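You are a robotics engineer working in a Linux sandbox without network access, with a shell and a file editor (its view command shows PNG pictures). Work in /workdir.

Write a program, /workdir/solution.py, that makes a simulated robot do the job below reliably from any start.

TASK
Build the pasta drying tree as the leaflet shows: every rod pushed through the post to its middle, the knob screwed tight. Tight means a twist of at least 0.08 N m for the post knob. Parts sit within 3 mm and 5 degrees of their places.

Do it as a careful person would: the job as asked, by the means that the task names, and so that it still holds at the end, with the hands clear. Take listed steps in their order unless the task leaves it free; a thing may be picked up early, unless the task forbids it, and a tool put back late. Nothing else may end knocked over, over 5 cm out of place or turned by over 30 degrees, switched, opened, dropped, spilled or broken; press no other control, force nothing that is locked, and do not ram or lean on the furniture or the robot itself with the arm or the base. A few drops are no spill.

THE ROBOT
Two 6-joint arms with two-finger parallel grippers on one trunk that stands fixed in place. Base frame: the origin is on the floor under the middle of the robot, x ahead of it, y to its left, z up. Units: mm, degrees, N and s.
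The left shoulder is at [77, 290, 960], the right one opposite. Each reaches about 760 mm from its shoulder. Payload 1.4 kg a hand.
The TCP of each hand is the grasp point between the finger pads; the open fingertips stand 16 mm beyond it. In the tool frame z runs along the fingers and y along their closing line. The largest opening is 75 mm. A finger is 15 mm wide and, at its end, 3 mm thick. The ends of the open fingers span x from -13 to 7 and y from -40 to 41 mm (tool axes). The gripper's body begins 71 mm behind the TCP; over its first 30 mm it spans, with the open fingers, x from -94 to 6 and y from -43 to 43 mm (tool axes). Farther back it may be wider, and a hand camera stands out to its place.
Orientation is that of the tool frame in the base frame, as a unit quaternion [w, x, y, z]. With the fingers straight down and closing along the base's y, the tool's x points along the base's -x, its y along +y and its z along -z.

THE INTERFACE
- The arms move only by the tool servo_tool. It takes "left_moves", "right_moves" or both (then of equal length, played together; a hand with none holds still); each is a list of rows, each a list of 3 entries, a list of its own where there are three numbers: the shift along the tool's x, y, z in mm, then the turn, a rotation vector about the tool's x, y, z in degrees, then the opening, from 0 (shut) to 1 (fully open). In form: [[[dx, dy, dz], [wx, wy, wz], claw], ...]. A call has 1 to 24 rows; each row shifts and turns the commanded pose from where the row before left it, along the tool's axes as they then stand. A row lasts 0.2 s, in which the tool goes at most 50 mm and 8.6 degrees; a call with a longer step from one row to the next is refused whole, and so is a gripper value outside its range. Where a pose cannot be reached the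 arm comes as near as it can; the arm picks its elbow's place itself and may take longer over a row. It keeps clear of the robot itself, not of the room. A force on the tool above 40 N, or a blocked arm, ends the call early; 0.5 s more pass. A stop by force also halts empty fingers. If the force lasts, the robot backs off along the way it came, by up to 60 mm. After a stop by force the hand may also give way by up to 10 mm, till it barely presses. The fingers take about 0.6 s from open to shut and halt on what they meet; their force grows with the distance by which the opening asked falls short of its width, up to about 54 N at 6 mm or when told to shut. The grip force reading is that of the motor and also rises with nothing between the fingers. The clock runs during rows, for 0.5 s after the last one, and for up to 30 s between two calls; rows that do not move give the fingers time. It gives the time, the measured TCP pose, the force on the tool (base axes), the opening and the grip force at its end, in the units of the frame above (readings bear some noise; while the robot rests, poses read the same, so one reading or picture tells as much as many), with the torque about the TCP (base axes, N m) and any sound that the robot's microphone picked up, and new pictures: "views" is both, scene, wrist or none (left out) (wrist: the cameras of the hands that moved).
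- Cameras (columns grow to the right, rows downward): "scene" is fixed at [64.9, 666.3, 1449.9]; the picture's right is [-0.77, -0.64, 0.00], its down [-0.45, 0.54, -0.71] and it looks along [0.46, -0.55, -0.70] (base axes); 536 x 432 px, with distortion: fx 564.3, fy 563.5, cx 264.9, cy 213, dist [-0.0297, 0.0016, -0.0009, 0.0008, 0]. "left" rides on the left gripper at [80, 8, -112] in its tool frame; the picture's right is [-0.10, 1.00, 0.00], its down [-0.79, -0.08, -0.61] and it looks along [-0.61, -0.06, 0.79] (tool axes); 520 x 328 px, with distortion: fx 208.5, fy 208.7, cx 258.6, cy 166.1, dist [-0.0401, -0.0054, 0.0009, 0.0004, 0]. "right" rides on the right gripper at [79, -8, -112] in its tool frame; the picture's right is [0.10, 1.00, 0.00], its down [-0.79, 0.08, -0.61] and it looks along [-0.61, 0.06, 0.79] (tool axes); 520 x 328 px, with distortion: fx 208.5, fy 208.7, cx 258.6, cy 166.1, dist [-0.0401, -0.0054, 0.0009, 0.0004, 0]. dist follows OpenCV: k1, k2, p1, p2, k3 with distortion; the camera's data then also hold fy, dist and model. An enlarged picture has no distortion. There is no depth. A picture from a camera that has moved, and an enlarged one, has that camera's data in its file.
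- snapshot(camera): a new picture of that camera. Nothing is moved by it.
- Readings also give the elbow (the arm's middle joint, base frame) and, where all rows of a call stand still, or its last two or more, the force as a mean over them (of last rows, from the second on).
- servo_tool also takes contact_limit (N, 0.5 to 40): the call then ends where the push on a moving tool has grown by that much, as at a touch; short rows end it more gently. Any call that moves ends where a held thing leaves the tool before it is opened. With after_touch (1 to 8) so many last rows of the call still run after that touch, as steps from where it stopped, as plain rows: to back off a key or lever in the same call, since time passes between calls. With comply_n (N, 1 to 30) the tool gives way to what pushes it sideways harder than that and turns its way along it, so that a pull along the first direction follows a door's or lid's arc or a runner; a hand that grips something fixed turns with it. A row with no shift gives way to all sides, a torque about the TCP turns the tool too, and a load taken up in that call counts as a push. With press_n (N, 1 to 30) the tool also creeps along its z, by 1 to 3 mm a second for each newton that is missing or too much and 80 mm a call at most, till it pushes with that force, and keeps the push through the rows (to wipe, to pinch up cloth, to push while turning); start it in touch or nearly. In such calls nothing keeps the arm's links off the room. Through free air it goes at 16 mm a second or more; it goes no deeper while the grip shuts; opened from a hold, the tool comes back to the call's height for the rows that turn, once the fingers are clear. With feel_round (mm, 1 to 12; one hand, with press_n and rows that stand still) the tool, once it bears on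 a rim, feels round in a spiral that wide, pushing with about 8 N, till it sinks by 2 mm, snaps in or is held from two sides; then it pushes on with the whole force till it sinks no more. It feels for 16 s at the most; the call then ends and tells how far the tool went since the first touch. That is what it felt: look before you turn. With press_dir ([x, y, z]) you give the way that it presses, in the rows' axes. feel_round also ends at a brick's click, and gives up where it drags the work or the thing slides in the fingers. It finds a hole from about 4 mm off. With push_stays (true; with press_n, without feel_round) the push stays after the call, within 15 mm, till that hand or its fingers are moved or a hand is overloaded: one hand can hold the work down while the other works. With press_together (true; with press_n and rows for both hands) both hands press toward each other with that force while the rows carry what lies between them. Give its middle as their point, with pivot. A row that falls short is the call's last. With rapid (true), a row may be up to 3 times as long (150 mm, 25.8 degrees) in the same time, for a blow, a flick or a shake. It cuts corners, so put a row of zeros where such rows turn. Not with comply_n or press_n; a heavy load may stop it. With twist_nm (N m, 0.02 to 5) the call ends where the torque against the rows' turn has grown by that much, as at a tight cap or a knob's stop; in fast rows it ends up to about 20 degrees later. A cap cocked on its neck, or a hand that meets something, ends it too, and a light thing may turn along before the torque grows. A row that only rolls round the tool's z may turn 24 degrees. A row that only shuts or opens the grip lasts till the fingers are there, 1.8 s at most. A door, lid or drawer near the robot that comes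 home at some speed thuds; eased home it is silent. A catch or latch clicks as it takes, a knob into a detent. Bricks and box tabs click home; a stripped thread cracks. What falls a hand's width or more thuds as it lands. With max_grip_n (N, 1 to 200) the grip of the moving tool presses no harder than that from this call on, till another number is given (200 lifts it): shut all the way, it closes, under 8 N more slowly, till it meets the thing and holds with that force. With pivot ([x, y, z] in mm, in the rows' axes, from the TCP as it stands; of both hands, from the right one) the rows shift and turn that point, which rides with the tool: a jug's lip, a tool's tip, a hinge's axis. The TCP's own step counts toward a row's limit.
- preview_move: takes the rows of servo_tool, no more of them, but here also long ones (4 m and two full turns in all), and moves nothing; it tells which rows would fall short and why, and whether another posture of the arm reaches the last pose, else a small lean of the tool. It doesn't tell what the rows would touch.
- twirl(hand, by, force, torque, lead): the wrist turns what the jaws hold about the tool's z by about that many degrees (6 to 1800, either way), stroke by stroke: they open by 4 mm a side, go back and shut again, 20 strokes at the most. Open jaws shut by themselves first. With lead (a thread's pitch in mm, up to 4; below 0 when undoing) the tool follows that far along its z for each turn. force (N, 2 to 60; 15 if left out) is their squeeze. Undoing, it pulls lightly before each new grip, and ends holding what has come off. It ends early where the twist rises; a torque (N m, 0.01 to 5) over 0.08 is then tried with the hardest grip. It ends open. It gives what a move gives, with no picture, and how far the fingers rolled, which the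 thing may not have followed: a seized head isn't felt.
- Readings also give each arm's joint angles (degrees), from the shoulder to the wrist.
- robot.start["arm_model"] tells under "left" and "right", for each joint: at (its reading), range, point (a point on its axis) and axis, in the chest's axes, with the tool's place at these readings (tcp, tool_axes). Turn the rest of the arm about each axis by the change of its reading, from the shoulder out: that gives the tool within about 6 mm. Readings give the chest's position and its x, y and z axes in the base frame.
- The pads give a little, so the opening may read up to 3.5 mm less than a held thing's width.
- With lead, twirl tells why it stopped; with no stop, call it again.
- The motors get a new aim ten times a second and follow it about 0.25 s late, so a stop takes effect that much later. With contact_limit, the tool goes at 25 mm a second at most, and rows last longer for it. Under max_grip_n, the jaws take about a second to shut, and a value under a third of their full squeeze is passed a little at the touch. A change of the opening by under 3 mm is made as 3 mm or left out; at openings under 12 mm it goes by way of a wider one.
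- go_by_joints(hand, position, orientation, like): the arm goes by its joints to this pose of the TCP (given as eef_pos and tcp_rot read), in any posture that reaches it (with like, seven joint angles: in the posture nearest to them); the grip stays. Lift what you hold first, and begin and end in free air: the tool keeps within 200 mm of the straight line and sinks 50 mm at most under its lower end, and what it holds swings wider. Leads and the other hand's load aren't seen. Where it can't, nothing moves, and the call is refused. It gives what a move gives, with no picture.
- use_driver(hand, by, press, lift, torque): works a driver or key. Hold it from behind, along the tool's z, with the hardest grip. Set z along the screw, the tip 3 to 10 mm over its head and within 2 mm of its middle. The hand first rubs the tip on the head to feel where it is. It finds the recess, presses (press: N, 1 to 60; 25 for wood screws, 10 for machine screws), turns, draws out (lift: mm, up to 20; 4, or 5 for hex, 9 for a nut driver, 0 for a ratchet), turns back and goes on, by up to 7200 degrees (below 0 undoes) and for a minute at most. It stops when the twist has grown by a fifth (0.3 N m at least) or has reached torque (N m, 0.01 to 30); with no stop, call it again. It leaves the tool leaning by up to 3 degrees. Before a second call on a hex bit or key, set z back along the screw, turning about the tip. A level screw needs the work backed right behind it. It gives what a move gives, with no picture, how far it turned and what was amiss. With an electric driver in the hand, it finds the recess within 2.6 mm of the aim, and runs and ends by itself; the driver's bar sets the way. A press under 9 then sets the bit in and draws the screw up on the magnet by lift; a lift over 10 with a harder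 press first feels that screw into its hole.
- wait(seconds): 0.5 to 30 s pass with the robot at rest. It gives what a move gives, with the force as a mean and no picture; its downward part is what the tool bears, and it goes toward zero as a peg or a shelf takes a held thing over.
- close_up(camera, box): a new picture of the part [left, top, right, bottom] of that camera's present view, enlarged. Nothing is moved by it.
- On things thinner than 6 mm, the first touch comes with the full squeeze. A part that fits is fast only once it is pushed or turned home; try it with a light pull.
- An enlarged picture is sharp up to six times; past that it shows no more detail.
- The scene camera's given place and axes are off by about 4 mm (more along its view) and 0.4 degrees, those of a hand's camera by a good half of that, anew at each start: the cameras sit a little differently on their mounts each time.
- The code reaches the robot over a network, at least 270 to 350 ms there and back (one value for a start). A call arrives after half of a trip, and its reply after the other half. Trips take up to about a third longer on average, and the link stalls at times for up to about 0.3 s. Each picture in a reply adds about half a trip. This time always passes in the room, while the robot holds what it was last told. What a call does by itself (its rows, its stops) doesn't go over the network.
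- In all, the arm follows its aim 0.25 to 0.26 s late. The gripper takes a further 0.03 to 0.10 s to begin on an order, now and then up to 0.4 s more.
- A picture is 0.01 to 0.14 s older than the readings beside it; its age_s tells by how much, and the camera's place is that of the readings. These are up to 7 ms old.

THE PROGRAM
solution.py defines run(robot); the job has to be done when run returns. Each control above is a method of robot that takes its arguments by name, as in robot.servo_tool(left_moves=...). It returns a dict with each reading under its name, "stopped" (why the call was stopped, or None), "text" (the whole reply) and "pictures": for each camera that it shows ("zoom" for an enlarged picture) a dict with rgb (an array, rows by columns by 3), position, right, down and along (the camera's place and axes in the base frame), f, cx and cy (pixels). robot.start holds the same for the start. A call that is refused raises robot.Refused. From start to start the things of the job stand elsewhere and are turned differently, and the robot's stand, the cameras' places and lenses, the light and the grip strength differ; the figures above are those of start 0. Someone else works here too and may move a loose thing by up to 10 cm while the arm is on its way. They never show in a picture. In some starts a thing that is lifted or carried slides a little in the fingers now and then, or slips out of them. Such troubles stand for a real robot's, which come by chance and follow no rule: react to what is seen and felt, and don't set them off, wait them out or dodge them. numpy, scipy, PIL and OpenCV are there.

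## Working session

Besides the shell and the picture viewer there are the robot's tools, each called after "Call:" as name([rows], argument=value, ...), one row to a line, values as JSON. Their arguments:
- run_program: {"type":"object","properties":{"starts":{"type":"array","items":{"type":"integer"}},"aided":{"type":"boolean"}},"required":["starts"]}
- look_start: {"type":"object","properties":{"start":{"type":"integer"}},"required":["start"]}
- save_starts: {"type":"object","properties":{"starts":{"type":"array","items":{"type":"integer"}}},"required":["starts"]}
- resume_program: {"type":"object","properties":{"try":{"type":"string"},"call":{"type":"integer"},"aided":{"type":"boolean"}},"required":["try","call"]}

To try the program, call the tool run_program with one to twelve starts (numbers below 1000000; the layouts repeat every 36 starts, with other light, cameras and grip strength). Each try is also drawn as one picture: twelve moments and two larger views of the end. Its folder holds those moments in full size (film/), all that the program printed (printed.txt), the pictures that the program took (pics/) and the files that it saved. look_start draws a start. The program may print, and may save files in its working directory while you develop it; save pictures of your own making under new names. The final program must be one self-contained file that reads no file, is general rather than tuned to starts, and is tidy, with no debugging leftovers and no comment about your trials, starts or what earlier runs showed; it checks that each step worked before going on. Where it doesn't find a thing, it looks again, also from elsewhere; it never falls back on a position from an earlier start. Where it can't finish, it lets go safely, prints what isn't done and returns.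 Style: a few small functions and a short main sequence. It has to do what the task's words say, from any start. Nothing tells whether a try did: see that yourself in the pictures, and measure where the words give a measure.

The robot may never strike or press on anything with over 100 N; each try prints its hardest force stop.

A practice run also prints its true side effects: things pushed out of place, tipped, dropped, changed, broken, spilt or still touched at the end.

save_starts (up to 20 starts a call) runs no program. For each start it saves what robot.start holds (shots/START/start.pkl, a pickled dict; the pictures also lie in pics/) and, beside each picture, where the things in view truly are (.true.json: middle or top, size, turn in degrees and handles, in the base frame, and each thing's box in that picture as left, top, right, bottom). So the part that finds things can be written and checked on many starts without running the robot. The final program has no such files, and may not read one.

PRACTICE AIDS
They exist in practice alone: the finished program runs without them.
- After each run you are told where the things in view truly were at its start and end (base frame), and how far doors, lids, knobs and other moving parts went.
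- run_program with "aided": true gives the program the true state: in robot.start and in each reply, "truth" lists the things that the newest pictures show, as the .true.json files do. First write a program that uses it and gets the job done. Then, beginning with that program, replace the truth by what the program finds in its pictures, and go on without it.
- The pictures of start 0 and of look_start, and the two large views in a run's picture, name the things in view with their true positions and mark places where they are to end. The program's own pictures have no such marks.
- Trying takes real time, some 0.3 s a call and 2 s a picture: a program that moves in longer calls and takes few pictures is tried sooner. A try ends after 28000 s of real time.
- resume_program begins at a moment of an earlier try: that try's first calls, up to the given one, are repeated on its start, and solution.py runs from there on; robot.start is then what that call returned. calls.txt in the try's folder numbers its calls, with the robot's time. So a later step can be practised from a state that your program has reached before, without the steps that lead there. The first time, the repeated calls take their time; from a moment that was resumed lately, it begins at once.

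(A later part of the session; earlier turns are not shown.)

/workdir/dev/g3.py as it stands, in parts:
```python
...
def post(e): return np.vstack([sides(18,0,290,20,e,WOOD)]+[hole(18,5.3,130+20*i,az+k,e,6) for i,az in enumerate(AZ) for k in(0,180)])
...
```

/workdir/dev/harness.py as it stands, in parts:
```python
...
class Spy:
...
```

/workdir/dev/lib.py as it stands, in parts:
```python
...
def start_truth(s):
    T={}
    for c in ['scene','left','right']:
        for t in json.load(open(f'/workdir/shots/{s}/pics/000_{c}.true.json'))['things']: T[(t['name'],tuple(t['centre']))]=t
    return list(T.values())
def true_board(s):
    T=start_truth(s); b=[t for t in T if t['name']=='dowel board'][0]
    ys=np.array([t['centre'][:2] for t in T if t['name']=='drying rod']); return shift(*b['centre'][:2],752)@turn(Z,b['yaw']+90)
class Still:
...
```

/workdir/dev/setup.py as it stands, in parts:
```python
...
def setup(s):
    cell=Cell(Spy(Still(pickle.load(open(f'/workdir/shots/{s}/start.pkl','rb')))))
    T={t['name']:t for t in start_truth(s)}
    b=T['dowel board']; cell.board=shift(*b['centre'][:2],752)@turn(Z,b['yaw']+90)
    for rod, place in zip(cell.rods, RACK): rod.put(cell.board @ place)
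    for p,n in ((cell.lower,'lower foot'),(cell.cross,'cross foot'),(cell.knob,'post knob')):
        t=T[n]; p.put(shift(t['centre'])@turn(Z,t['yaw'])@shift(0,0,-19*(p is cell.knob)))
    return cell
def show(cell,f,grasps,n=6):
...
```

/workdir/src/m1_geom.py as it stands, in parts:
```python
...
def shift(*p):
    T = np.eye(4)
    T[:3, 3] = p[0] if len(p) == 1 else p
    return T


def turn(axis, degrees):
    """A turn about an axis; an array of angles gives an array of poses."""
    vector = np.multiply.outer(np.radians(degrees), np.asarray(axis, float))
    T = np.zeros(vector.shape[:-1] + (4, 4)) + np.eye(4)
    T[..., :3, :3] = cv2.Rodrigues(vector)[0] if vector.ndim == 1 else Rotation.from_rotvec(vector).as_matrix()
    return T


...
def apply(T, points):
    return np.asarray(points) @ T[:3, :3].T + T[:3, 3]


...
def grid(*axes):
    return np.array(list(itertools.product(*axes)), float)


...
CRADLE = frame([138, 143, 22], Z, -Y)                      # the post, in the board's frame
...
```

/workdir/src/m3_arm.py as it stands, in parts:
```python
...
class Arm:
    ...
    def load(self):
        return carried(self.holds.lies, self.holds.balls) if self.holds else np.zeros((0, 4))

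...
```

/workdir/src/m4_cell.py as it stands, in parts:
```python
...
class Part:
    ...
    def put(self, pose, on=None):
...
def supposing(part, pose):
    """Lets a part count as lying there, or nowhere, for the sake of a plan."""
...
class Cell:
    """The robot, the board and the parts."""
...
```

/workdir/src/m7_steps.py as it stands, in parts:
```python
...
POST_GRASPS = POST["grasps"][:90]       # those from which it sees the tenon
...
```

```bash
cd /workdir && grep -n "^def \|^class " src/m6_hands.py src/m7_steps.py | cut -c1-140; cat dev/setup.py
```

```text
src/m6_hands.py:11:def best_of(plans):
src/m6_hands.py:15:def alike(cell, part, pose):
src/m6_hands.py:22:def goals_over(cell, part, place):
src/m6_hands.py:27:def levelled(pose):
src/m6_hands.py:31:def gripped(cell, part, pose):
src/m6_hands.py:40:def draw_out(cell, part, pose):
src/m6_hands.py:50:def raised(tool):
src/m6_hands.py:55:def uses_of(cell, part, grasps, goals):
src/m6_hands.py:72:def best_pick(cell, part, place, uses):
src/m6_hands.py:85:def pickable(cell, part, grasps, arms):
src/m6_hands.py:90:def prospect(cell, part, uses):
src/m6_hands.py:99:def gripping(arm):
src/m6_hands.py:103:def ill_held(part):
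src/m6_hands.py:108:def see_held(cell, arm):
src/m6_hands.py:114:def check_grip(arm):
src/m6_hands.py:119:def pick(cell, part, plan):
src/m6_hands.py:145:def put_down(cell, part, place):
src/m6_hands.py:158:def free_places(cell, part, keep_clear):
src/m6_hands.py:176:def set_aside(cell, part, keep_clear, uses=()):
src/m6_hands.py:200:def round_the_tree(cell):
src/m6_hands.py:204:def make_way(cell, part, grasps, goals):
src/m6_hands.py:219:def tip_over(cell, foot):
src/m6_hands.py:251:def swing_of(part):
src/m6_hands.py:256:def swung(part, angle):
src/m6_hands.py:261:def see_swung(cell, part):
src/m6_hands.py:269:def swing_back(cell, part):
src/m6_hands.py:297:def fetch(cell, part, grasps, goals):
src/m6_hands.py:317:class Joint:
src/m6_hands.py:392:def slot_in(cell, part, grasps, base, home, nose, depth, play=0):
src/m7_steps.py:9:def choose_site(cell):
src/m7_steps.py:40:def lay_lower_foot(cell):
src/m7_steps.py:54:def mount_cross_foot(cell):
src/m7_steps.py:60:def stand_post(cell):
src/m7_steps.py:70:def on_axis(cell, height, azimuth):
src/m7_steps.py:74:def top_rods(cell):
src/m7_steps.py:78:def see_tree(cell, views, *more, turns=()):
src/m7_steps.py:85:def reach_top(cell, height, sweeps, opening):
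src/m7_steps.py:105:def turn_tree(cell, angle):
src/m7_steps.py:125:def leaned(pose, way, angle):
src/m7_steps.py:131:def yielding(post, upright, way):
src/m7_steps.py:138:def pushing(post):
src/m7_steps.py:147:def set_upright(arm, post, upright):
src/m7_steps.py:153:def rod_goals(cell, hole):
src/m7_steps.py:162:def choose_rod(cell, hole):
src/m7_steps.py:184:def watch_hole(cell, arm, grasp, threaded):
src/m7_steps.py:193:def thread_rod(cell, hole):
src/m7_steps.py:230:def find_rings(cell, views, rod):
src/m7_steps.py:252:def see_rods(cell, views, *rods):
src/m7_steps.py:260:class Slide:
src/m7_steps.py:340:def fit_rod(cell, hole):
src/m7_steps.py:348:def stray(rod):
src/m7_steps.py:353:def sight_rods(cell, azimuth):
src/m7_steps.py:366:def crept_rods(cell, limit):
src/m7_steps.py:381:def end_grasp(cell, rod, length):
src/m7_steps.py:394:def trim_rod(cell, rod):
src/m7_steps.py:424:def true_rods(cell, limit):
src/m7_steps.py:440:def set_knob(cell):
src/m7_steps.py:467:class Swing:
src/m7_steps.py:514:def knob_gap(cell):
src/m7_steps.py:518:def run_knob_down(cell):
src/m7_steps.py:531:def tighten_knob(cell):
src/m7_steps.py:557:def back_off(cell, arm):
src/m7_steps.py:572:def find_tree(cell, views):
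src/m7_steps.py:585:def recover(cell, trouble):
src/m7_steps.py:609:def attempt(cell, step):
src/m7_steps.py:625:def withdraw(cell):
src/m7_steps.py:635:def run(robot):
exec(open('/workdir/dev/lib.py').read())
def setup(s):
    cell=Cell(Spy(Still(pickle.load(open(f'/workdir/shots/{s}/start.pkl','rb')))))
    T={t['name']:t for t in start_truth(s)}
    b=T['dowel board']; cell.board=shift(*b['centre'][:2],752)@turn(Z,b['yaw']+90)
    for rod, place in zip(cell.rods, RACK): rod.put(cell.board @ place)
    for p,n in ((cell.lower,'lower foot'),(cell.cross,'cross foot'),(cell.knob,'post knob')):
        t=T[n]; p.put(shift(t['centre'])@turn(Z,t['yaw'])@shift(0,0,-19*(p is cell.knob)))
    return cell
def show(cell,f,grasps,n=6):
    out=[]
    for arm in cell.arms:
      for pose in alike(cell,f,f.pose):
        for g in grasps:
            tool=gripped(cell,f,pose)@g
            ps=[tool,backed(tool,60),raised(tool)]
            q=[arm.ik(p) for p in ps]
            if np.isfinite(q).all() and arm.slack(np.array(q)).min()>0:
                out.append((round(cell.merit(arm,ps,cell.things(f),f.opening)),arm.name,np.round(tool[:3,3]),np.round(tool[:3,2],2),np.round(tool[:3,0],2),np.round(arm.slack(np.array(q))),np.round(cell.gaps(arm,np.array(q),cell.things(f),f.opening)).astype(int).tolist()))
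    for o in sorted(out,key=lambda o:-o[0])[:n]: print(*o)
if 0:
    c=setup(21); show(c,c.cross,c.cross.grasps)
    c=setup(26); print(apply(inv(c.board),c.knob.pose[:3,3])); show(c,c.knob,c.knob.grasps)
    for s in list(range(20))+[21,22,26]:
        T={t['name']:t for t in start_truth(s)}
        if 'drying tree leaflet' in T and 'dowel board' in T:
            b=T['dowel board']; B=shift(*b['centre'][:2],752)@turn(Z,b['yaw']+90); l=T['drying tree leaflet']
            print(s,np.round(apply(inv(B),l['centre'])),l.get('size'),round(l['yaw']-b['yaw']))
```

```bash
cd /workdir && sed -n 1560,1800p solution.py
```

```text
def pick(cell, part, plan):
    def tool():
        pose = gripped(cell, part, part.pose) @ plan.grasp
        tips = apply(pose, grid((-10, 5), (-part.opening / 2, part.opening / 2), [16]))
        return lifted(pose, max(0, BOARD_Z + 1.5 - tips[:, 2].min()))

    arm = plan.arm
    part.put(plan.pose)
    cell.park(arm.partner)
    arm.opening = part.opening
    cell.travel(arm, backed(tool(), 60))
    observe(cell, [arm.look()], part)
    arm.glide(backed(tool(), 24))
    observe(cell, [arm.look()], part)
    arm.glide(tool(), step=5)
    arm.settle(tool(), 2)
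    arm.set_fingers(0, max_grip_n=part.grip)
    drawn = shift(draw_out(cell, part, part.pose)) @ arm.tool
    astray = untwist(inv(arm.tool) @ part.pose @ plan.grasp) * [1, 0, 1, 0, 1, 0]     # the fingers centre it
    part.put(arm.tool @ twist(astray) @ inv(plan.grasp), arm)
    check_grip(arm)
    part.taken, arm.way_out = part.lies, raised(drawn)
    arm.glide(lifted(arm.tool, 15), lifted(drawn, 18), arm.way_out, step=8)
    see_held(cell, arm)


def put_down(cell, part, place):
    arm = part.on
    cell.travel(arm, lifted(place, 45) @ inv(part.lies))
    see_held(cell, arm)
    arm.glide(lifted(place, 12) @ inv(part.lies), lifted(place, -3) @ inv(part.lies), step=4)
    check_grip(arm)
    part.put(shift((part.pose - place)[:3, 3] * [1, 1, 0]) @ place)
    part.strayed = False
    arm.set_fingers(part.opening)
    arm.glide(backed(arm.tool, CLEAR))
    observe(cell, [arm.look()], part)


def free_places(cell, part, keep_clear):
    """Places on the board where a part would lie clear of the other things, each with the room round it."""
    obstacles = np.vstack([cell.things(part), keep_clear])
    cradled = [CRADLE, CRADLE @ shift(0, 0, POST_TOP) @ turn(X, 180)]
    stands = cradled if part is cell.post else RACK if part in cell.rods else []
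    for x, y, yaw, spin in cell.random.uniform((-150, -170, -180, -45), (100, 250, 180, 45), (3000, 4)):
        toppled = part is cell.knob and part.pose[2, 2] < .7 and spin > 20     # it may have to be turned first
        place = shift(x, y, 0) @ turn(Z, yaw) @ (TOPPLED if toppled else part.resting)
        x, y, _ = apply(place, part.balls[:, :3]).T
        fits = -152 < x.min() and x.max() < 104 and -175 < y.min() and y.max() < 255
        if stands and not fits and abs(yaw) < 4:
            place, fits = stands[cell.random.integers(len(stands))], True
        if part is cell.post:
            place = place @ turn(Z, spin - wrap(heading(part.pose[2, :2]), 180))
        if fits and (room := gap(carried(cell.board @ place, part.balls), obstacles)) > 18 - 14 * (part is cell.post):
            yield cell.board @ place, room


def set_aside(cell, part, keep_clear, uses=()):
    """Lays a part down elsewhere, if possible where it can be picked up for one of the uses."""
    held = isinstance(part.on, Arm)
    with supposing(part, part.pose):
        free = itertools.islice(free_places(cell, part, keep_clear), 60 if len(uses) > 20 else 300)
        places = [(min(20, best_pick(cell, part, at, uses).merit) + min(room, 60) / 4, at) for at, room in free]
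    grasps, plans = pickable(cell, part, part.grasps, cell.arms), []
    for worth, place in sorted(places, key=lambda option: -option[0]):
        goals = goals_over(cell, part, place)[:None if held else 2]
        plan = best_pick(cell, part, part.pose, uses_of(cell, part, grasps, goals))
        if plan.merit > 0:
            plans.append(plan._replace(merit=min(plan.merit, 20) + worth))
        if len(plans) == 8:
            break
    if not plans:
        cell.leeway = min(cell.leeway + 6, 24)
        if part.strayed and not part.on:
            part.put(None)      # to be looked for again
        raise Trouble(f"the {part.name} cannot be moved")
    if not held:
        pick(cell, part, best_of(plans))
    put_down(cell, part, best_of(plans).goal[0])


def round_the_tree(cell):
    return np.array([[*cell.site[:3, 3], 130]])


def make_way(cell, part, grasps, goals):
    """Moves the knob if that is what keeps a part from its goals, else lays the part itself anew."""
    if part is not cell.knob and not part.on:
        with supposing(cell.knob, None):
            plan = best_pick(cell, part, part.pose, uses_of(cell, part, grasps, goals))
        if plan.merit > 0:
            hand = plan.arm.balls(plan.arm.ik(plan.pose @ plan.grasp))
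            return set_aside(cell, cell.knob, np.vstack([round_the_tree(cell), hand]))
    with supposing(part, part.pose):
        uses = uses_of(cell, part, grasps, goals)
    if not uses and not part.on:
        raise Trouble(f"no hand reaches the place for the {part.name}")
    set_aside(cell, part, round_the_tree(cell) if part is cell.knob else NOTHING, uses)


def tip_over(cell, foot):
    """Draws a foot that stands on its side to where it has room, and tips it back onto its sole."""
    def option(arm, grasp, along, drawn):
        *ways, flat = [edge @ shift(0, d * side, 0) @ turn(X, a * side) @ shift(0, 12 * side, 22)
                       for d, a in ((0, 0), (drawn, 0), (drawn, 25), (drawn, 50), (drawn, 90))]
        tools = [way @ shift(along, 0, 8) @ grasp for way in ways]
        merit = cell.merit(arm, tools + [backed(tool, CLEAR) for tool in tools], obstacles, 40)
        room = gap(carried(flat @ inv(upright) @ foot.pose, foot.balls), obstacles)
        return Plan(min(merit, 15 + room) * (1 - abs(drawn) / 200), arm, goal=tools)

    upright, obstacles = levelled(foot.pose), cell.things(foot)
    side = np.sign(foot.pose[:3, 2] @ upright[:3, 1])
    edge = upright @ shift(0, -12 * side, -22)
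    options = itertools.product(cell.arms, foot.grasps, (0, -90), (0, 25, 50))
    merit, arm, _, tools, _ = best_of(itertools.starmap(option, options))
    log('tip over', foot.name, merit) #dev
    if merit <= 0:
        raise Trouble(f"the {foot.name} cannot be laid flat")
    cell.park(arm.partner)
    arm.opening = 44
    cell.travel(arm, backed(tools[0], CLEAR))
    observe(cell, [arm.look()], foot)
    tools = [levelled(foot.pose) @ inv(upright) @ tool for tool in tools]
    arm.glide(tools[0], step=6)
    arm.set_fingers(0, max_grip_n=10)
    foot.put(None)
    arm.glide(*tools[1:])
    arm.set_fingers(40)
    arm.glide(backed(arm.tool, CLEAR), step=6)
    find(cell, [foot], [arm.look()])


def swing_of(part):
    """How far a held part has swung between the fingers since it was picked up."""
    return untwist(part.lies @ inv(part.taken))[4]


def swung(part, angle):
    """How a held part lies when it has swung that far between the fingers."""
    return shift(0, 0, 7) @ turn(Y, angle) @ shift(0, 0, -7) @ part.lies


def see_swung(cell, part):
    """Finds out with the other hand's camera how far a held part has swung."""
    arm, guesses = part.on, [swung(part, angle) for angle in range(-96, 97, 8)]
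    fan = np.vstack([carried(arm.tool @ lies, part.balls) for lies in guesses[::2]])
    watch(cell, arm, [], 0, apply(arm.tool, [-20, 0, 30]), [arm.tool[:3, 1], -arm.tool[:3, 1]], fan)
    observe(cell, [arm.look(), arm.partner.look()], part, guesses=[{part: lies} for lies in guesses])


def swing_back(cell, part):
    """Stands the drooping end of a held part on the board and lowers the hand, which swings the part back."""
    def way(x, y, azimuth, pitch):
        spot, hand = apply(cell.board, [x, y, radius]), hand_pose([0, 0, 0], azimuth, pitch)
        tools = [shift(spot - apply(hand @ lies, tip)) @ hand for lies in stages]
        if np.diff([tool[2, 3] for tool in tools]).max() > -1:
            return -99, tools
        return min(cell.merit(arm, [tool, lifted(tool, 40)], obstacles, 0, carried(lies, part.balls))
                   for tool, lies in zip(tools, stages)), tools

    arm, angle = part.on, swing_of(part)
    if abs(angle) < SWING or part is cell.knob:
        return
    *tip, radius = part.balls[apply(part.lies, part.balls[:, :3])[:, 2].argmax()]
    stages = [swung(part, a) for a in np.linspace(0, np.copysign(2.5, angle) - angle, 6)]
    obstacles = np.vstack([cell.things(), carried(cell.board, PEGS)])
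    trials = cell.random.uniform((-140, -250, -130, 40), (140, 250, 130, 140), (3000, 4))
    merit, tools = likeliest(way(*trial) for trial in trials)
    log('swing back', part.name, round(angle), round(merit)) #dev
    if merit > 0:
        cell.park(arm.partner)
        cell.travel(arm, lifted(tools[0], 40))
        arm.glide(*tools, step=6)
        part.lies, arm.way_out = stages[-1], raised(arm.tool)
        arm.glide(arm.way_out)
        see_held(cell, arm)


def fetch(cell, part, grasps, goals):
    """Takes a part so that it can be brought to one of the goals, and gives that goal."""
    for arm in cell.arms:
        if arm.holds:
            swing_back(cell, arm.holds)
        if arm.holds and arm.holds is not part:
            set_aside(cell, arm.holds, round_the_tree(cell))
    for _ in range(4):
        plan = best_pick(cell, part, part.pose, uses_of(cell, part, grasps, goals))
        log('fetch', part.name, plan.arm and plan.arm.name, round(plan.merit, 1), plan.arm and untwist(plan.grasp)) #dev
        if plan.merit > 0 and not isinstance(part.on, Arm):
            pick(cell, part, plan)
        if plan.merit > 0 and not ill_held(part) and abs(swing_of(part)) < SWING:
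            return plan.goal
        make_way(cell, part, grasps, goals)
    raise Trouble(f"the {part.name} cannot be brought to its place")


# ---------------------------------------------------------------- fitting parts together

class Joint:
    """A held part whose nose has to go into a mouth on another part; both have their z along that way."""

    def __init__(self, cell, part, nose, base, goal, depth):
        self.cell, self.part, self.nose, self.base, self.goal, self.depth = cell, part, nose, base, goal, depth
        self.arm, self.eye = part.on, part.on.partner
        self.mouth_on_base = inv(base.pose) @ backed(goal[0] @ nose, depth)

    @property
    def mouth(self):
        return self.base.pose @ self.mouth_on_base

    @property
    def error(self):
        return untwist(inv(self.mouth) @ self.part.pose @ self.nose)

    def tool_at(self, depth, lean=np.eye(4)):
        return self.mouth @ lean @ shift(0, 0, depth) @ inv(self.part.lies @ self.nose)

    def station_eye(self, ways):
        """Takes the other hand's camera to where it sees the mouth from one of these directions."""
        watch(self.cell, self.arm, [pose @ inv(self.part.lies) for pose in self.goal], self.part.opening,
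              apply(self.mouth, [0, 0, -8]), ways, carried(self.goal[0], self.part.balls))

    def see(self, guesses=(), also=()):
        check_grip(self.arm)
        views = [self.arm.look(), self.eye.look(), self.eye.look(round_about(self.mouth[:3, 3], 45))]
        observe(self.cell, views, self.base, *also, self.part, guesses=guesses)
        log('   joint', self.error, self.arm.force) #dev

    def line_up(self, gap, tolerance, lean=np.eye(4)):
        """Brings the nose squarely before the mouth."""
        arm = self.arm
        if abs(swing_of(self.part)) >= SWING:
            raise Trouble(f"the {self.part.name} has swung in the hand")
        run_up = arm.run_up(self.tool_at(-gap - 12, lean), self.tool_at(-gap, lean))
        lags = [untwist(inv(arm.tool) @ arm.wanted)]
        for k in range(16):
            spare = 0 if k and norm(self.error[:2]) < 3 else 3
            arm.close_in(self.tool_at(-gap - spare, lean) @ twist(np.mean(lags[-3:], 0)), run_up)
            lags.append(untwist(inv(arm.tool) @ arm.wanted))
            log('   by readings', self.error) #dev
```

```bash
cd /workdir && sed -n 1,98p src/m6_hands.py; sed -n 1,70p src/m7_steps.py; sed -n 1,118p src/m4_cell.py
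```

```text
# ---------------------------------------------------------------- picking and placing

# A goal lists the poses that a held part has to go through: where it is wanted, a free one before that, and more.
Plan = collections.namedtuple("Plan", "merit arm grasp goal pose", defaults=[None] * 4)
SWING = 12      # a held part that has swung farther than this is gripped anew
DRAWS = sorted(grid(range(0, 121, 15), range(-120, 121, 15), [0]), key=norm)


def best_of(plans):
    return max(plans, key=lambda plan: plan.merit, default=Plan(-99))


def alike(cell, part, pose):
    """The poses in which a part looks the same as in this one."""
    if part in cell.rods:
        return [frame(pose[:3, 3], -Z, end * pose[:3, 2]) @ turn(Z, a) for a, end in grid((0, 22, -22), (1, -1))]
    return [pose @ turn(Z, a) for a in range(0, 360, 15 if part is cell.knob else 180)]


def goals_over(cell, part, place):
    """The goals for a part that is to be lowered onto a place."""
    return [[pose, lifted(pose, 47)] for pose in alike(cell, part, place)]


def levelled(pose):
    return pose @ turn(X, -heading(pose[2, 2:0:-1]))


def gripped(cell, part, pose):
    """The pose for which a part is gripped: a foot is taken as if it lay level, or leaned away from the trunk."""
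    if part not in (cell.lower, cell.cross):
        return pose
    pose = levelled(pose)
    near = np.array([*pose[:2, 3], 832])
    return pose @ turn(X, -18 * ramp(-outside(near, BEAM), -65, -25) * unit(near - np.clip(near, *BEAM)) @ pose[:3, 1])


def draw_out(cell, part, pose):
    """The least level shift that takes a lifted part out from under the trunk and past the other things."""
    def free(way):
        stations = [carried(shift(share * way) @ lifted(pose, 18), part.balls) for share in (.5, 1)]
        return (outside(stations[1] + [0, 0, 40, 0], BEAM) - stations[1][:, 3]).min() > -5 and (
            not way.any() or min(gap(balls, cell.things(part)) for balls in stations) > 0)

    return next(filter(free, DRAWS), DRAWS[0])


def raised(tool):
    """Where a tool goes with what it has picked up: upward, and away from the trunk."""
    return shift(max(0, 230 - tool[0, 3]) * (abs(tool[1, 3]) < 480), 0, 50) @ tool


def uses_of(cell, part, grasps, goals):
    """For each arm and grasp that can serve one of the goals, the plan that does so best."""
    def plan(arm, grasp, goal):
        tools = [pose @ grasp for pose in goal]
        clear = [backed(tool, CLEAR) for tool in tools[:2]]
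        merit = cell.merit(arm, tools + clear, obstacles, part.opening)
        if merit > 0:
            load = carried(inv(grasp), part.balls)
            merit = min(merit, cell.merit(arm, [tools[1], clear[1]], obstacles, part.opening, load))
        return Plan(merit, arm, grasp, goal)

    obstacles = cell.things(part)
    holds = [(part.on, inv(part.lies))] if isinstance(part.on, Arm) else itertools.product(cell.arms, grasps)
    uses = [best_of(plan(arm, grasp, goal) for goal in goals) for arm, grasp in holds]
    return [use for use in uses if use.merit > 0]


def best_pick(cell, part, place, uses):
    """The one of these uses for which the part is best picked up at a place."""
    if isinstance(part.on, Arm):
        return best_of(uses)
    pegs = carried(cell.board, PEGS) if part.strayed and np.array_equal(place, part.pose) else NOTHING
    obstacles, drawn, plans = np.vstack([cell.things(part), pegs]), shift(draw_out(cell, part, place)), []
    for use, pose in itertools.product(uses, alike(cell, part, place)):
        tool = gripped(cell, part, pose) @ use.grasp
        ease = cell.merit(use.arm, [tool, backed(tool, 60), raised(drawn @ tool)], obstacles, part.opening)
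        plans.append(use._replace(merit=.9 * min(ease, use.merit) + .1 * max(ease, use.merit), pose=pose))
    return best_of(plans)


def pickable(cell, part, grasps, arms):
    """The grasps with which one of these arms can take a part where it lies."""
    return [g for g in grasps if best_pick(cell, part, part.pose, [Plan(99, arm, g) for arm in arms]).merit > 0]


def prospect(cell, part, uses):
    """How well a part can be put to one of the uses; below zero if it has to be laid anew for that."""
    merit = best_pick(cell, part, part.pose, uses).merit
    if merit > 0:
        return merit
    arms = [arm for arm in cell.arms if any(pickable(cell, part, [grasp], [arm]) for grasp in part.grasps[:20])]
    return max((min(use.merit, 20) - (25 if use.arm in arms else 60) for use in uses), default=-99)




# ---------------------------------------------------------------- the feet and the post

CROSS_GRASPS = FOOT["grasps"][:4]       # those from which the hand's camera sees the notch
POST_GRASPS = POST["grasps"][:90]       # those from which it sees the tenon


def choose_site(cell):
    """Picks the place for the lower foot to which the feet and the post are easiest to bring."""
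    def way_to(part, grasps, place):
        return prospect(cell, part, uses_of(cell, part, grasps, goals_over(cell, part, place)))

    def elbow_room(spot):
        return norm(cell.to_shoulders(cell.board @ shift(spot)), axis=1).min()

    def ease(site):
        with supposing(cross, None):
            merits = [way_to(lower, lower.grasps, site)]
        with supposing(lower, site):
            merits.append(way_to(cross, CROSS_GRASPS, site @ turn(Z, 90)))
            with supposing(cross, site @ turn(Z, 90)):
                merit = way_to(post, post_grasps, lifted(site, 12))
        ease.last = merit, merits #dev
        return merit + np.minimum(merits, 15).sum() / 3 - abs(site[1, 3]) / 25

    lower, cross, post = cell.lower, cell.cross, cell.post
    spots = np.clip(apply(inv(cell.board), grid([400], (0, 45), [0])), (-70, -30, 12), (-5, 140, 12))
    if elbow_room(spots[0]) < 270:
        spots = [max((-40, -74, 12), (-40, 154, 12), key=elbow_room)]
    sites = [cell.board @ shift(spot) @ turn(Z, yaw) for spot, yaw in itertools.product(spots, range(-84, 90, 12))]
    with supposing(cell.knob, None):
        with supposing(lower, None), supposing(cross, None):
            post_grasps = pickable(cell, post, POST_GRASPS, cell.arms)
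            sites = [site for site in sites if gap(carried(site, cell.feet.balls), cell.things()) > 4]
        cell.site = max(sites, key=ease)
        log('site', untwist(cell.site), ease(cell.site), np.round(ease.last[0]), np.round(ease.last[1])) #dev


def lay_lower_foot(cell):
    lower, site = cell.lower, cell.site
    if gap(carried(cell.knob.pose, cell.knob.balls), round_the_tree(cell)) < 8:
        set_aside(cell, cell.knob, round_the_tree(cell))
    if gap(carried(cell.cross.pose, cell.cross.balls), carried(site, lower.balls)) < 16:
        set_aside(cell, cell.cross, carried(site, lower.balls))
    for _ in range(3):
        astray = [untwist(inv(pose) @ lower.pose) * [1, 1, 1, 1, 1, 2] for pose in alike(cell, lower, site)]
        if not lower.on and norm(astray, axis=1).min() < 18:
            return
        put_down(cell, lower, fetch(cell, lower, lower.grasps, goals_over(cell, lower, site))[0])
    raise Trouble("the lower foot does not stay in its place")


def mount_cross_foot(cell):
    lay_lower_foot(cell)
    cell.feet.put(slot_in(cell, cell.cross, CROSS_GRASPS, cell.lower, turn(Z, 90), -12, 24, play=12))
    cell.parts[:2] = [cell.feet]


def stand_post(cell):
    cell.post.put(slot_in(cell, cell.post, POST_GRASPS, cell.feet, shift(0, 0, 12) @ turn(Z, 90), -TENON, TENON))
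    cell.feet.put(cell.feet.pose, cell.post)


# ---------------------------------------------------------------- turning the tree

PITCH = 42      # of a hand at the top of the post


def on_axis(cell, height, azimuth):


# ---------------------------------------------------------------- the work place

FOOT = dict(
    balls=np.vstack([chain([-100, y, 0], [100, y, 0], 14) for y in (-10, 10)]),
    weight=1.5, width=44, opening=62, grip=200, resting=shift(0, 0, 12), plan=(1, 18),
    grasps=[shift(45, 0, 9) @ turn(Z, flip) @ turn(Y, 180 - lean) for flip, lean in grid((0, 180), (0, 15, 30, -15))])
FEET = dict(FOOT, balls=np.vstack([FOOT["balls"], carried(turn(Z, 90), FOOT["balls"])]), grasps=[])
POST = dict(
    balls=np.vstack([grid([0], [0], np.arange(12, POST_TOP, 12), [POST_R + 1]), grid((-4, 4), [0], (-14, -4), [14])]),
    weight=2.1, width=36, opening=50, grip=200, resting=frame([-134, 0, 18], Z, X), plan=(1, 20),
    grasps=[turn(Z, round_) @ hand_pose([0, 0, height], 180, lean) @ shift(0, 0, -8)
            for height, lean, step in ((68, 17, 4), (68, 23, 4), (68, -30, 10), (130, 0, 10), (130, 35, 10),
                                       (130, -35, 10), (200, 0, 10), (200, 35, 10))
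            for round_ in range(-90, 90, step)])
ROD = dict(
    balls=chain([0, 0, -136], [0, 0, 136], 6),
    weight=.15, width=10, opening=28, grip=20, resting=frame([0, 0, 6], -Z, X), plan=(2, 10),
    grasps=[shift(0, 0, along) @ turn(Y, 90 + lean) @ turn(Z, 180) @ shift(0, 0, -7)
            for along, lean in grid((80, 40, 115, 0, -60, -115), (-15, 0, 15, 30, -35))])
BALL = dict(
    balls=np.array([[0, 0, 8, 14], [0, 0, 24, 18.]]),
    weight=.15, width=34, opening=54, grip=15, resting=np.eye(4), plan=(1, 22),
    grasps=[hand_pose([0, 0, 24], 0, pitch) for pitch in (42, 65, 90, 120, 135, 12, -12, 168, 192)])
TOPPLED = shift(0, 0, 17) @ turn(Y, 78) @ shift(0, 0, -20)      # the knob, when it lies on its side


class Part:
    """A part of the kit: its outline, the balls that fill it, and where it was last seen."""

    def __init__(self, name, shape, balls, weight, width, opening, grip, resting, plan, grasps):
        self.name, self.shape, self.balls, self.weight = name, shape, balls, weight
        self.width, self.opening, self.grip = width, opening, grip
        self.resting = resting                  # its pose when it lies on the board
        self.plan = plan                        # its colour class and its height when it lies
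        self.grasps = grasps                    # the tool's poses in its frame
        self.lies, self.on = None, None         # its pose on what bears it: a hand, another part or nothing
        self.askew = False                      # whether its height and tilt are open to doubt
        self.strayed = False                    # whether it had to be searched for
        self.misses = 0                         # how many times running it was not seen where it should be
        self.pushed = False                     # whether a hand may be tipping it
        self.taken = None                       # how it lay in the hand when it was picked up
        self.last_hold = None                   # for a rod in the post: the arm that put it there, and its grasp

    @property
    def known(self):
        return self.lies is not None and (not isinstance(self.on, Part) or self.on.known)

    @property
    def pose(self):
        return frame_of(self.on) @ self.lies

    def put(self, pose, on=None):
        self.askew &= on is None
        if isinstance(self.on, Arm):
            self.on.holds = None
        if isinstance(on, Arm):
            on.holds = self
        self.lies, self.on = None if pose is None else inv(frame_of(on)) @ pose, on


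@contextlib.contextmanager
def supposing(part, pose):
    """Lets a part count as lying there, or nowhere, for the sake of a plan."""
    lies, on = part.lies, part.on
    part.lies, part.on = pose, None
    try:
        yield
    finally:
        part.lies, part.on = lies, on


def frame_of(thing):
    return np.eye(4) if thing is None else thing.tool if isinstance(thing, Arm) else thing.pose


NOTHING = np.zeros((0, 4))
TRAVEL = np.array([1, 1, 1, .6, .6, .5])        # how much each joint counts toward a way's length


BEAM = (-300, -450, 798), (175, 450, 866)       # corners of boxes round the robot's trunk
SHOULDERS = (-999, -350, 0), (100, 350, 2000)


def outside(balls, box):
    return norm(balls[..., :3] - np.clip(balls[..., :3], *box), axis=-1)


def gap(a, b):
    return (cdist(a[:, :3], b[:, :3]) - a[:, 3:] - b[:, 3]).min(initial=999)


class Cell:
    """The robot, the board and the parts."""

    def __init__(self, robot):
        self.troubles = Trouble, robot.Refused, ValueError      # the last: a fit or a pose that has no solution
        self.arms = self.left, self.right = Arm(robot, "left"), Arm(robot, "right")
        self.left.partner, self.right.partner = self.right, self.left
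        self.scene = Camera(robot, "scene")
        self.lower = Part("lower foot", lambda eye: foot_shape(eye, True), **FOOT)
        self.cross = Part("cross foot", lambda eye: foot_shape(eye, False), **FOOT)
        self.feet = Part("pair of feet", feet_shape, **FEET)
        self.post = Part("post", post_shape, **POST)
        self.knob = Part("knob", knob_shape, **BALL)
        self.rods = [Part("rod", rod_shape, **ROD) for _ in RACK]
        self.parts = [self.lower, self.cross, self.post, self.knob] + self.rods
        self.board, self.site = None, None      # site: where the lower foot is to lie
        self.leeway = 0                         # how much of the margin before the leaflet is given up
        self.random = np.random.default_rng(0)

    @property
    def yaw(self):
        """How far the board is turned from lying squarely before the robot."""
        return heading(self.board[:3, 0])

    def with_board(self, pose, y):
```

```bash
cd /workdir && cat > /tmp/a.py <<'E'
exec(open('/workdir/dev/setup.py').read())
import json
print([t['name'] for t in start_truth(35)])
cell=Cell(Spy(Still(pickle.load(open(f'/workdir/shots/35/start.pkl','rb')))))
T={t['name']:t for t in start_truth(35)}
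for n in T: print(n, np.round(T[n]['centre']), T[n]['yaw'])
E
python3 /tmp/a.py; cat dev/dry.py | head -70
```

```text
['lower foot', 'cross foot', 'drilled post', 'drying rod', 'drying rod', 'drying rod', 'drying rod', 'drying rod', 'drying rod', 'drying rod', 'drying rod', 'post knob', 'orange', 'apple', 'mandarin', 'apple']
lower foot [575. -23. 764.] -75.0
cross foot [430.  38. 764.] -126.0
drilled post [669. -69. 774.] -138.0
drying rod [ 527. -428.  765.] -1.0
post knob [ 414. -101.  771.] -168.0
orange [231. 628. 832.] -86.0
apple [298. 654. 827.] -160.0
mandarin [289. 679. 878.] 160.0
# kinematic dry run of the planner: dry.py START...
exec(open('/workdir/dev/lib.py').read())
import time,os
VERB='-v' in sys.argv
FORCE=eval(os.environ.get('FORCE','None')); SIDE=float(os.environ.get('SIDE',.2))
def log(*a):
    if a[0]=='TROUBLE': print(a[1],[l.split(' in ')[-1] for l in a[2].split(chr(10)) if 'File' in l])
    elif VERB: print(*a)
def play(self,path,**k):
    path=np.asarray(path); cell=CELL_; 
    if self.slack(path).min()<0: print('   slack',self.name,self.slack(path).min().round(1),traceback.extract_stack(limit=3)[0].name)
    other=self.partner.bulk(); g=min(gap(self.balls(q,load=self.load),other) for q in path[::3])
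    if g<8: print('   near partner',round(g),[(f.name,f.lineno) for f in traceback.extract_stack(limit=4)[:2]],self.tool[:3,3],self.partner.tool[:3,3])
    self.goal=self.q_read=path[-1]-self.offset; STAT['rows']+=len(path); STAT['calls']+=1
Arm.play=play; Arm.confirm=lambda s:None; Arm.look=lambda s,at=None:STAT.update(pics=STAT['pics']+1)
def set_fingers(s,o,**k):
    s.opening=o; s.width=o; s.goal=s.q_read
    if o==0: s.width=min((p for p in CELL_.parts if p.known),key=lambda p:gap(carried(p.pose,p.balls),np.r_[s.tool[:3,3],0][None])).width-1
Arm.set_fingers=set_fingers
def observe(cell,views,*parts,guesses=()):
    if cell.knob.on is cell.post and cell.post in parts and len(views)==1 and len(DOWN)>3 and any(a.opening==0 for a in cell.arms): cell.post.lies=cell.post.lies@turn(Z,-10)
    if cell.knob in parts and cell.knob.on is cell.post:
        DOWN.append(1)
        if len(DOWN)>3: cell.knob.lies=shift(0,0,POST_TOP)
    return np.zeros((len(parts),6))
find_rings=lambda *a:False
_seat=Joint.seat
def seat(s,play): _seat(s,play); s.arm.glide(s.tool_at(s.depth))
Joint.seat=seat
_w=watch
def watch(cell,arm,tools,o,place,wanted,k):
    _w(cell,arm,tools,o,place,wanted,k); e=arm.partner; v=(e.tool@e.camera)[:3,3]-place
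    STAT['eye'].append('%d/%d'%(norm(v),np.degrees(np.arccos(max(unit(np.array(wanted,float))@unit(v))))))
_tt=turn_tree
def turn_tree(cell,angle): STAT['turns'].append(angle); _tt(cell,angle)
_sa=set_aside
def set_aside(cell,part,*a): STAT["aside"].append(part.name); log("aside from",part.pose[:3,3],[(u.arm.name,int(u.merit)) for u in (a[1] if len(a)>1 else [])][:4]); _sa(cell,part,*a); log("  to",part.pose[:3,3])
_f=fetch
def fetch(cell,part,g,goals):
    goal=_f(cell,part,g,goals); a=part.on
    STAT['merits'].append('%s%d'%(a.name[0],uses_of(cell,part,g,[goal])[0].merit)); return goal
_r=Cell.route
def route(self,arm,goal,margin=22):
    try: return _r(self,arm,goal,margin)
    except Trouble:
        print('   q',arm.q,goal,arm.tool[:3,3],arm.fk(goal)[:3,3],'partner',arm.partner.tool[:3,3])
        for q in (arm.q,goal): print('   room',*[self.clearance(arm,q,ob,load=l) for l in (NOTHING,arm.load) for ob in (NOTHING,self.things(),arm.partner.bulk())])
        raise
Cell.route=route
for s in [int(a) for a in sys.argv[1:] if a!='-v']:
    DOWN=[]; t0=time.time(); STAT=dict(rows=0,calls=0,pics=0,turns=[],aside=[],merits=[],eye=[])
    cell=CELL_=Cell(Spy(Still(pickle.load(open(f'/workdir/shots/{s}/start.pkl','rb'))))); SPY.truth=[]
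    cell.board=true_board(s); x,y=cell.board[:2,3]
    cell.post.put(cell.board @ CRADLE)
    for rod, place in zip(cell.rods, RACK): rod.put(cell.board @ place)
    T={t['name']:t for t in start_truth(s)}
    cell.knob.strayed=False
    for p,n in ((cell.lower,'lower foot'),(cell.cross,'cross foot'),(cell.knob,'post knob')):
        t=T.get(n,dict(centre=[x-100,y-100,771],yaw=0)); p.put(shift(t['centre'])@turn(Z,t['yaw'])@turn(X,22*(s==15 and p is cell.cross))@shift(0,0,-19*(p is cell.knob)))
    for name,step in STEPS[1:]:
        log('==',name)
        if not attempt(cell,step): print('FAILED',name); break
    withdraw(cell)
    print(s,cell.board[:2,3].round(),untwist(cell.site)[[0,1,5]].round(),int(time.time()-t0),'s',*[' '.join(map(str,STAT[k]))+' |' for k in ('turns','aside','merits','eye')],flush=True)
```

```bash
cd /workdir && sed -n 118,215p src/m4_cell.py; grep -n "def true_board" -A14 dev/lib.py
```

```text
    def with_board(self, pose, y):
        """A pose meant for a board lying squarely, turned with the board about a point between the shoulders."""
        return shift(60, y, 0) @ turn(Z, self.yaw) @ shift(-60, -y, 0) @ pose

    def to_shoulders(self, pose):
        return [(arm.base_as_read - pose)[:3, 3] * [1, 1, 0] for arm in self.arms]

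    def things(self, *ignore):
        """The balls of all parts that are in no hand."""
        return np.vstack([NOTHING] + [carried(p.pose, p.balls) for p in self.parts
                                      if p.known and not isinstance(p.on, Arm) and p not in ignore])

    def gaps(self, arm, q, obstacles, opening=None, load=NOTHING):
        """How far the arm and its load are from the room, from itself and from obstacles, for each row of q."""
        balls = arm.balls(np.atleast_2d(q), opening, load)
        upper, links = len(UPPER_ARM), len(UPPER_ARM) + len(FOREARM) + len(WRIST)
        hand = balls.shape[1] - len(load)
        x, y, z = np.moveaxis(apply(inv(self.board), balls[..., :3]), -1, 0)
        r = balls[..., 3] - ELBOW_ROOM * (np.arange(balls.shape[1]) < links)
        board, leaflet = z + 6, np.maximum(210 + .3 * z - x, np.minimum(-150 - y, 300 - x))
        wall = np.minimum(np.maximum(y + 416, -280 - x), y + 600)
        side_table = np.minimum(np.maximum(510 - y, z - 40), np.maximum(550 - y, z - 220))
        room = np.min([board, wall, side_table, leaflet + self.leeway, outside(balls, BEAM)], 0) - r
        room[:, links:] = np.minimum(room, outside(balls, SHOULDERS) - r - 20)[:, links:]
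        own = [min(gap(b[links:], b[:upper]), gap(b[hand:], b[:links])) + ELBOW_ROOM for b in balls]
        return np.array([room[:, upper:].min(1), own, [gap(b, obstacles) for b in balls]])

    def clearance(self, arm, q, obstacles, opening=None, load=NOTHING):
        return self.gaps(arm, q, obstacles, opening, load).min()

    def route(self, arm, goal, margin=22):
        """Stations on a free way to these joint angles. Near its ends the way may be as tight as they are."""
        start, obstacles = arm.q, np.vstack([self.things(), arm.partner.bulk()])

        def room(q):
            return self.gaps(arm, q, obstacles, load=arm.load)

        def free(qs):
            need = np.minimum(margin, np.min([c + .6 * np.abs(qs - q).max(1) for q, c in tight], 0))
            return all((room(qs[k::4]) >= need[:, k::4]).all() for k in range(min(4, len(qs))))

        def joined(a, b):
            return free(np.linspace(a, b, int(norm((a - b) * TRAVEL) / 2) + 4))

        def nearest(ways, q):
            return min(ways, key=lambda way: norm((way[-1] - q) * TRAVEL))

        def shortened(way):
            ahead = next(k for k in range(len(way) - 1, 0, -1) if k == 1 or joined(way[0], way[k]))
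            return [way[ahead]] + (shortened(way[ahead:]) if ahead < len(way) - 1 else [])

        tight = [(q, np.maximum(room(q).min(), np.minimum(room(q), 10)) - 2) for q in (start, goal)]
        if joined(start, goal):
            return [goal]
        out, home = [[start]], [[goal]]         # ways that lead away from either end
        for q in reversed(arm.trail):
            if joined(out[-1][-1], q):
                out.append(out[-1] + [q])
        corners = np.array([start, goal, arm.ik(self.parking(arm))])
        for k in range(1600):
            aim = self.random.dirichlet((1, 1, min(1, .01 + k / 200))) @ corners
            aim += self.random.normal(0, min(40, 10 + k / 6) * self.random.uniform(.5, 1), 6)
            ways = (out, home)[k % 2]
            way = nearest(ways, aim)
            via = way[-1] + (aim - way[-1]) * min(1, 18 / norm((aim - way[-1]) * TRAVEL))
            if arm.slack(via) > 3 and joined(way[-1], via):
                ways.append(way + [via])
                first, second = nearest(out, via), nearest(home, via)
                if joined(first[-1], second[-1]):
                    return shortened(first + second[::-1])
        if margin > 15:
            return self.route(arm, goal, 13)
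        raise Trouble(f"no free way for the {arm.name} arm")

    def travel(self, arm, pose):
        """Takes the tool to a pose round all obstacles."""
        arm.base, arm.way_out = arm.usual_base, None
        goal = arm.ik(pose)
        if arm.slack(goal) < 0 or self.clearance(arm, goal, self.things()) < -4:
            raise Trouble(f"out of the {arm.name} arm's reach")
        arm.trail = [arm.q, *self.route(arm, goal)]
        arm.sweep(*arm.trail[1:])
        arm.confirm()
        arm.way_out, arm.doubt = pose, 1

    def parking(self, arm):
        middle = self.board[:3, 3] @ self.board[:3, 1]
        y = np.clip(310 * arm.side, middle - 310, middle + 410)
        return self.with_board(hand_pose([255 + abs(self.yaw), y, 1015], -15 * arm.side, 76), 300 * arm.side)

    def park(self, arm, partner_may_yield=True):
        try:
            if norm(untwist(inv(self.parking(arm)) @ arm.tool)) > 25:
                self.travel(arm, self.parking(arm))
        except Trouble:
            if not partner_may_yield:
                raise
            self.park(arm.partner, False)
11:def true_board(s):
12-    T=start_truth(s); b=[t for t in T if t['name']=='dowel board'][0]
13-    ys=np.array([t['centre'][:2] for t in T if t['name']=='drying rod']); return shift(*b['centre'][:2],752)@turn(Z,b['yaw']+90)
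14-class Still:
15-    Refused=type('Refused',(Exception,),{})
16-    def __init__(s,start): s.start=start
17-def records(run,start=None):
18-    f=open(rdir(run,start)+'/rec.pkl','rb'); out=[]
19-    while True:
20-        try: out.append(pickle.load(f))
21-        except EOFError: return out
22-class Tape:
23-    """offline access to the observations of a run"""
24-    def __init__(s,run,start=None):
25-        s.dir=rdir(run,start); R=records(run,start); s.calls={r[1]:r[2:] for r in R if r[0]=='call'}
```

```bash
cd /workdir && python3 - <<'E'
s=open('dev/lib.py').read()
s=s.replace("""    T=start_truth(s); b=[t for t in T if t['name']=='dowel board'][0]
""","""    T=start_truth(s); b=([t for t in T if t['name']=='dowel board']+[dict(centre=[532,-73],yaw=-91)])[0]
""")
open('dev/lib.py','w').write(s)
s=open('dev/setup.py').read()
s=s.replace("b=T['dowel board']; cell.board=shift(*b['centre'][:2],752)@turn(Z,b['yaw']+90)\n    for rod","cell.board=true_board(s); cell.post.put(cell.board @ CRADLE)\n    for rod")
open('dev/setup.py','w').write(s)
E
sed -n 215,250p src/m4_cell.py
cat > /tmp/a.py <<'E'
exec(open('/workdir/dev/setup.py').read())
c=setup(35); print(apply(c.post.pose,[0,0,140]))
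show(c,c.lower,c.lower.grasps)
print('more')
G=[shift(a, 0, 9) @ turn(Z, flip) @ turn(Y, 180 - lean) for a,flip, lean in grid((45,70,0),(0, 180), (0, 15, 30,45, -15,-30))]
show(c,c.lower,G)
print('side')
for roll in (-30,-15,15,30):
  G=[turn(X,roll)@shift(a, 0, 9) @ turn(Z, flip) @ turn(Y, 180 - lean) for a,flip, lean in grid((45,),(0, 180), (0, 15, 30,45, -15,-30))]
  print(roll); show(c,c.lower,G,2)
print('post');show(c,c.post,POST_GRASPS,4)
with supposing(c.lower,None): show(c,c.post,POST_GRASPS,4)
E
python3 /tmp/a.py
```

```text
            self.park(arm.partner, False)
            self.park(arm, False)

    def parked(self, arm):
        """The room that a parked arm takes, with some to spare."""
        return arm.balls(arm.ik(self.parking(arm)), FULL_OPEN) + [0, 0, 0, 20]

    def merit(self, arm, poses, obstacles, opening, load=NOTHING):
        """How comfortably the arm takes all these poses beside its parked partner; below zero where it cannot."""
        q = list(itertools.takewhile(lambda q: arm.slack(q) > 2, map(arm.ik, poses)))
        if len(q) < len(poses):
            return -99
        obstacles = np.vstack([obstacles, self.parked(arm.partner)])
        slack, room = arm.slack(np.array(q)).min(), self.clearance(arm, q, obstacles, opening, load)
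        return min(slack - 3, 2 * room + 4, 8 + min(slack, 25) / 2 + min(room, 12))


# ---------------------------------------------------------------- the first look round

SURVEY = [(290, 270, 1000, 0, 90, 0), (360, 170, 980, -100, 90, 40), (380, 120, 890, -40, 50, 100),
          (330, 220, 890, -60, 50, -40), (400, 100, 890, -10, 60, 0),
          (390, 40, 910, -40, 90, -70), (350, 90, 920, -80, 100, -60), (270, 80, 960, 10, 50, 110)]


def find_mount(arm, views):
    """How far the camera sits from its given place, by where the open fingers show in its pictures."""
    own = [copy.copy(view) for view in views if view.arm is arm]
    for view in own:
        view.pose = arm.camera_as_read
    fit = Fit(own, lambda x: [(inv(shift(x)), fingers_shape)], [3, 3, 3], (6, 3.5, 2, 1))
    return fit.x if fit.share > .7 else np.zeros(3)


def calibrate(cell, sightings, mounts):
    """Fits each arm's joint offsets, base and camera mount, and the board's place, to sightings of the board."""
    expected = np.ravel([np.r_[np.zeros(9), mount, np.zeros(3)] for mount in mounts])
[670.  -72.4 774. ]
4 left [563.  20. 773.] [ 0.1 -0.5 -0.9] [-0.2  0.8 -0.5] [15. 25.  7.] [[13, 65, 63], [223, 220, 213], [47, 68, 59]]
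more
32 left [563.  20. 773.] [ 0.2 -0.7 -0.7] [-0.2  0.7 -0.7] [51. 50. 48.] [[15, 57, 65], [245, 242, 239], [22, 47, 60]]
21 left [575. -23. 773.] [ 0.2 -0.7 -0.7] [-0.2  0.7 -0.7] [29. 48. 24.] [[15, 57, 65], [241, 240, 235], [23, 56, 50]]
21 left [575. -23. 773.] [ 0.2 -0.7 -0.7] [-0.2  0.7 -0.7] [29. 48. 24.] [[15, 57, 65], [241, 240, 235], [23, 56, 50]]
19 left [557.  45. 773.] [ 0.1 -0.5 -0.9] [-0.2  0.8 -0.5] [30. 39. 22.] [[13, 65, 63], [228, 223, 219], [44, 53, 65]]
19 left [557.  45. 773.] [ 0.2 -0.7 -0.7] [-0.2  0.7 -0.7] [51. 49. 51.] [[15, 57, 65], [245, 242, 240], [7, 42, 55]]
4 left [563.  20. 773.] [ 0.1 -0.5 -0.9] [-0.2  0.8 -0.5] [15. 25.  7.] [[13, 65, 63], [223, 220, 213], [47, 68, 59]]
side
-30
0 left [559.  19. 772.] [ 0.5 -0.6 -0.6] [ 0.2  0.8 -0.6] [64. 61. 64.] [[-2, 35, 48], [256, 254, 256], [23, 26, 60]]
0 right [559.  19. 772.] [ 0.2  0.8 -0.6] [ 0.5 -0.6 -0.6] [38. 33. 38.] [[-2, 35, 48], [252, 250, 249], [40, 64, 65]]
-15
17 left [561.  20. 773.] [ 0.4 -0.6 -0.7] [-0.   0.7 -0.7] [61. 59. 61.] [[6, 47, 56], [254, 254, 252], [25, 42, 65]]
17 right [561.  20. 773.] [-0.   0.7 -0.7] [ 0.4 -0.6 -0.7] [30. 33. 24.] [[6, 47, 56], [234, 228, 227], [32, 53, 60]]
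15
17 left [584. -67. 773.] [ 0.4 -0.6 -0.7] [-0.   0.7 -0.7] [38. 59. 34.] [[6, 47, 56], [250, 251, 246], [26, 45, 47]]
17 right [584. -67. 773.] [-0.   0.7 -0.7] [ 0.4 -0.6 -0.7] [26. 20. 22.] [[6, 47, 56], [224, 214, 216], [9, 43, 45]]
30
0 left [582. -68. 772.] [ 0.5 -0.6 -0.6] [ 0.2  0.8 -0.6] [54. 61. 57.] [[-2, 35, 48], [256, 256, 255], [31, 35, 56]]
0 right [582. -68. 772.] [ 0.2  0.8 -0.6] [ 0.5 -0.6 -0.6] [26. 20. 26.] [[-2, 35, 48], [248, 244, 244], [16, 42, 49]]
post
5 right [667.  -3. 780.] [ 0.6  0.3 -0.8] [-0.2  1.   0.2] [8. 8. 8.] [[2, 47, 52], [249, 252, 246], [2, 27, 48]]
5 right [667.  -3. 780.] [ 0.5  0.4 -0.8] [-0.2  0.9  0.3] [8. 9. 8.] [[3, 49, 53], [246, 249, 242], [1, 29, 47]]
4 right [667.  -3. 780.] [ 0.5  0.3 -0.8] [-0.1  1.   0.2] [7. 8. 7.] [[4, 51, 54], [244, 247, 239], [6, 31, 51]]
3 right [668.  -3. 780.] [ 0.5  0.4 -0.8] [-0.2  0.9  0.3] [8. 9. 6.] [[5, 53, 55], [239, 244, 233], [4, 33, 50]]
6 right [666.  -3. 780.] [ 0.6  0.3 -0.7] [-0.2  1.   0.2] [9. 9. 9.] [[1, 44, 51], [253, 255, 250], [113, 119, 149]]
6 right [667.  -3. 780.] [ 0.6  0.4 -0.7] [-0.2  0.9  0.3] [ 9. 10.  9.] [[2, 46, 52], [251, 253, 248], [127, 132, 157]]
5 right [667.  -3. 780.] [ 0.6  0.3 -0.8] [-0.2  1.   0.2] [8. 8. 8.] [[2, 47, 52], [249, 252, 246], [123, 133, 160]]
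5 right [667.  -3. 780.] [ 0.5  0.4 -0.8] [-0.2  0.9  0.3] [8. 9. 8.] [[3, 49, 53], [246, 249, 242], [137, 136, 159]]
```

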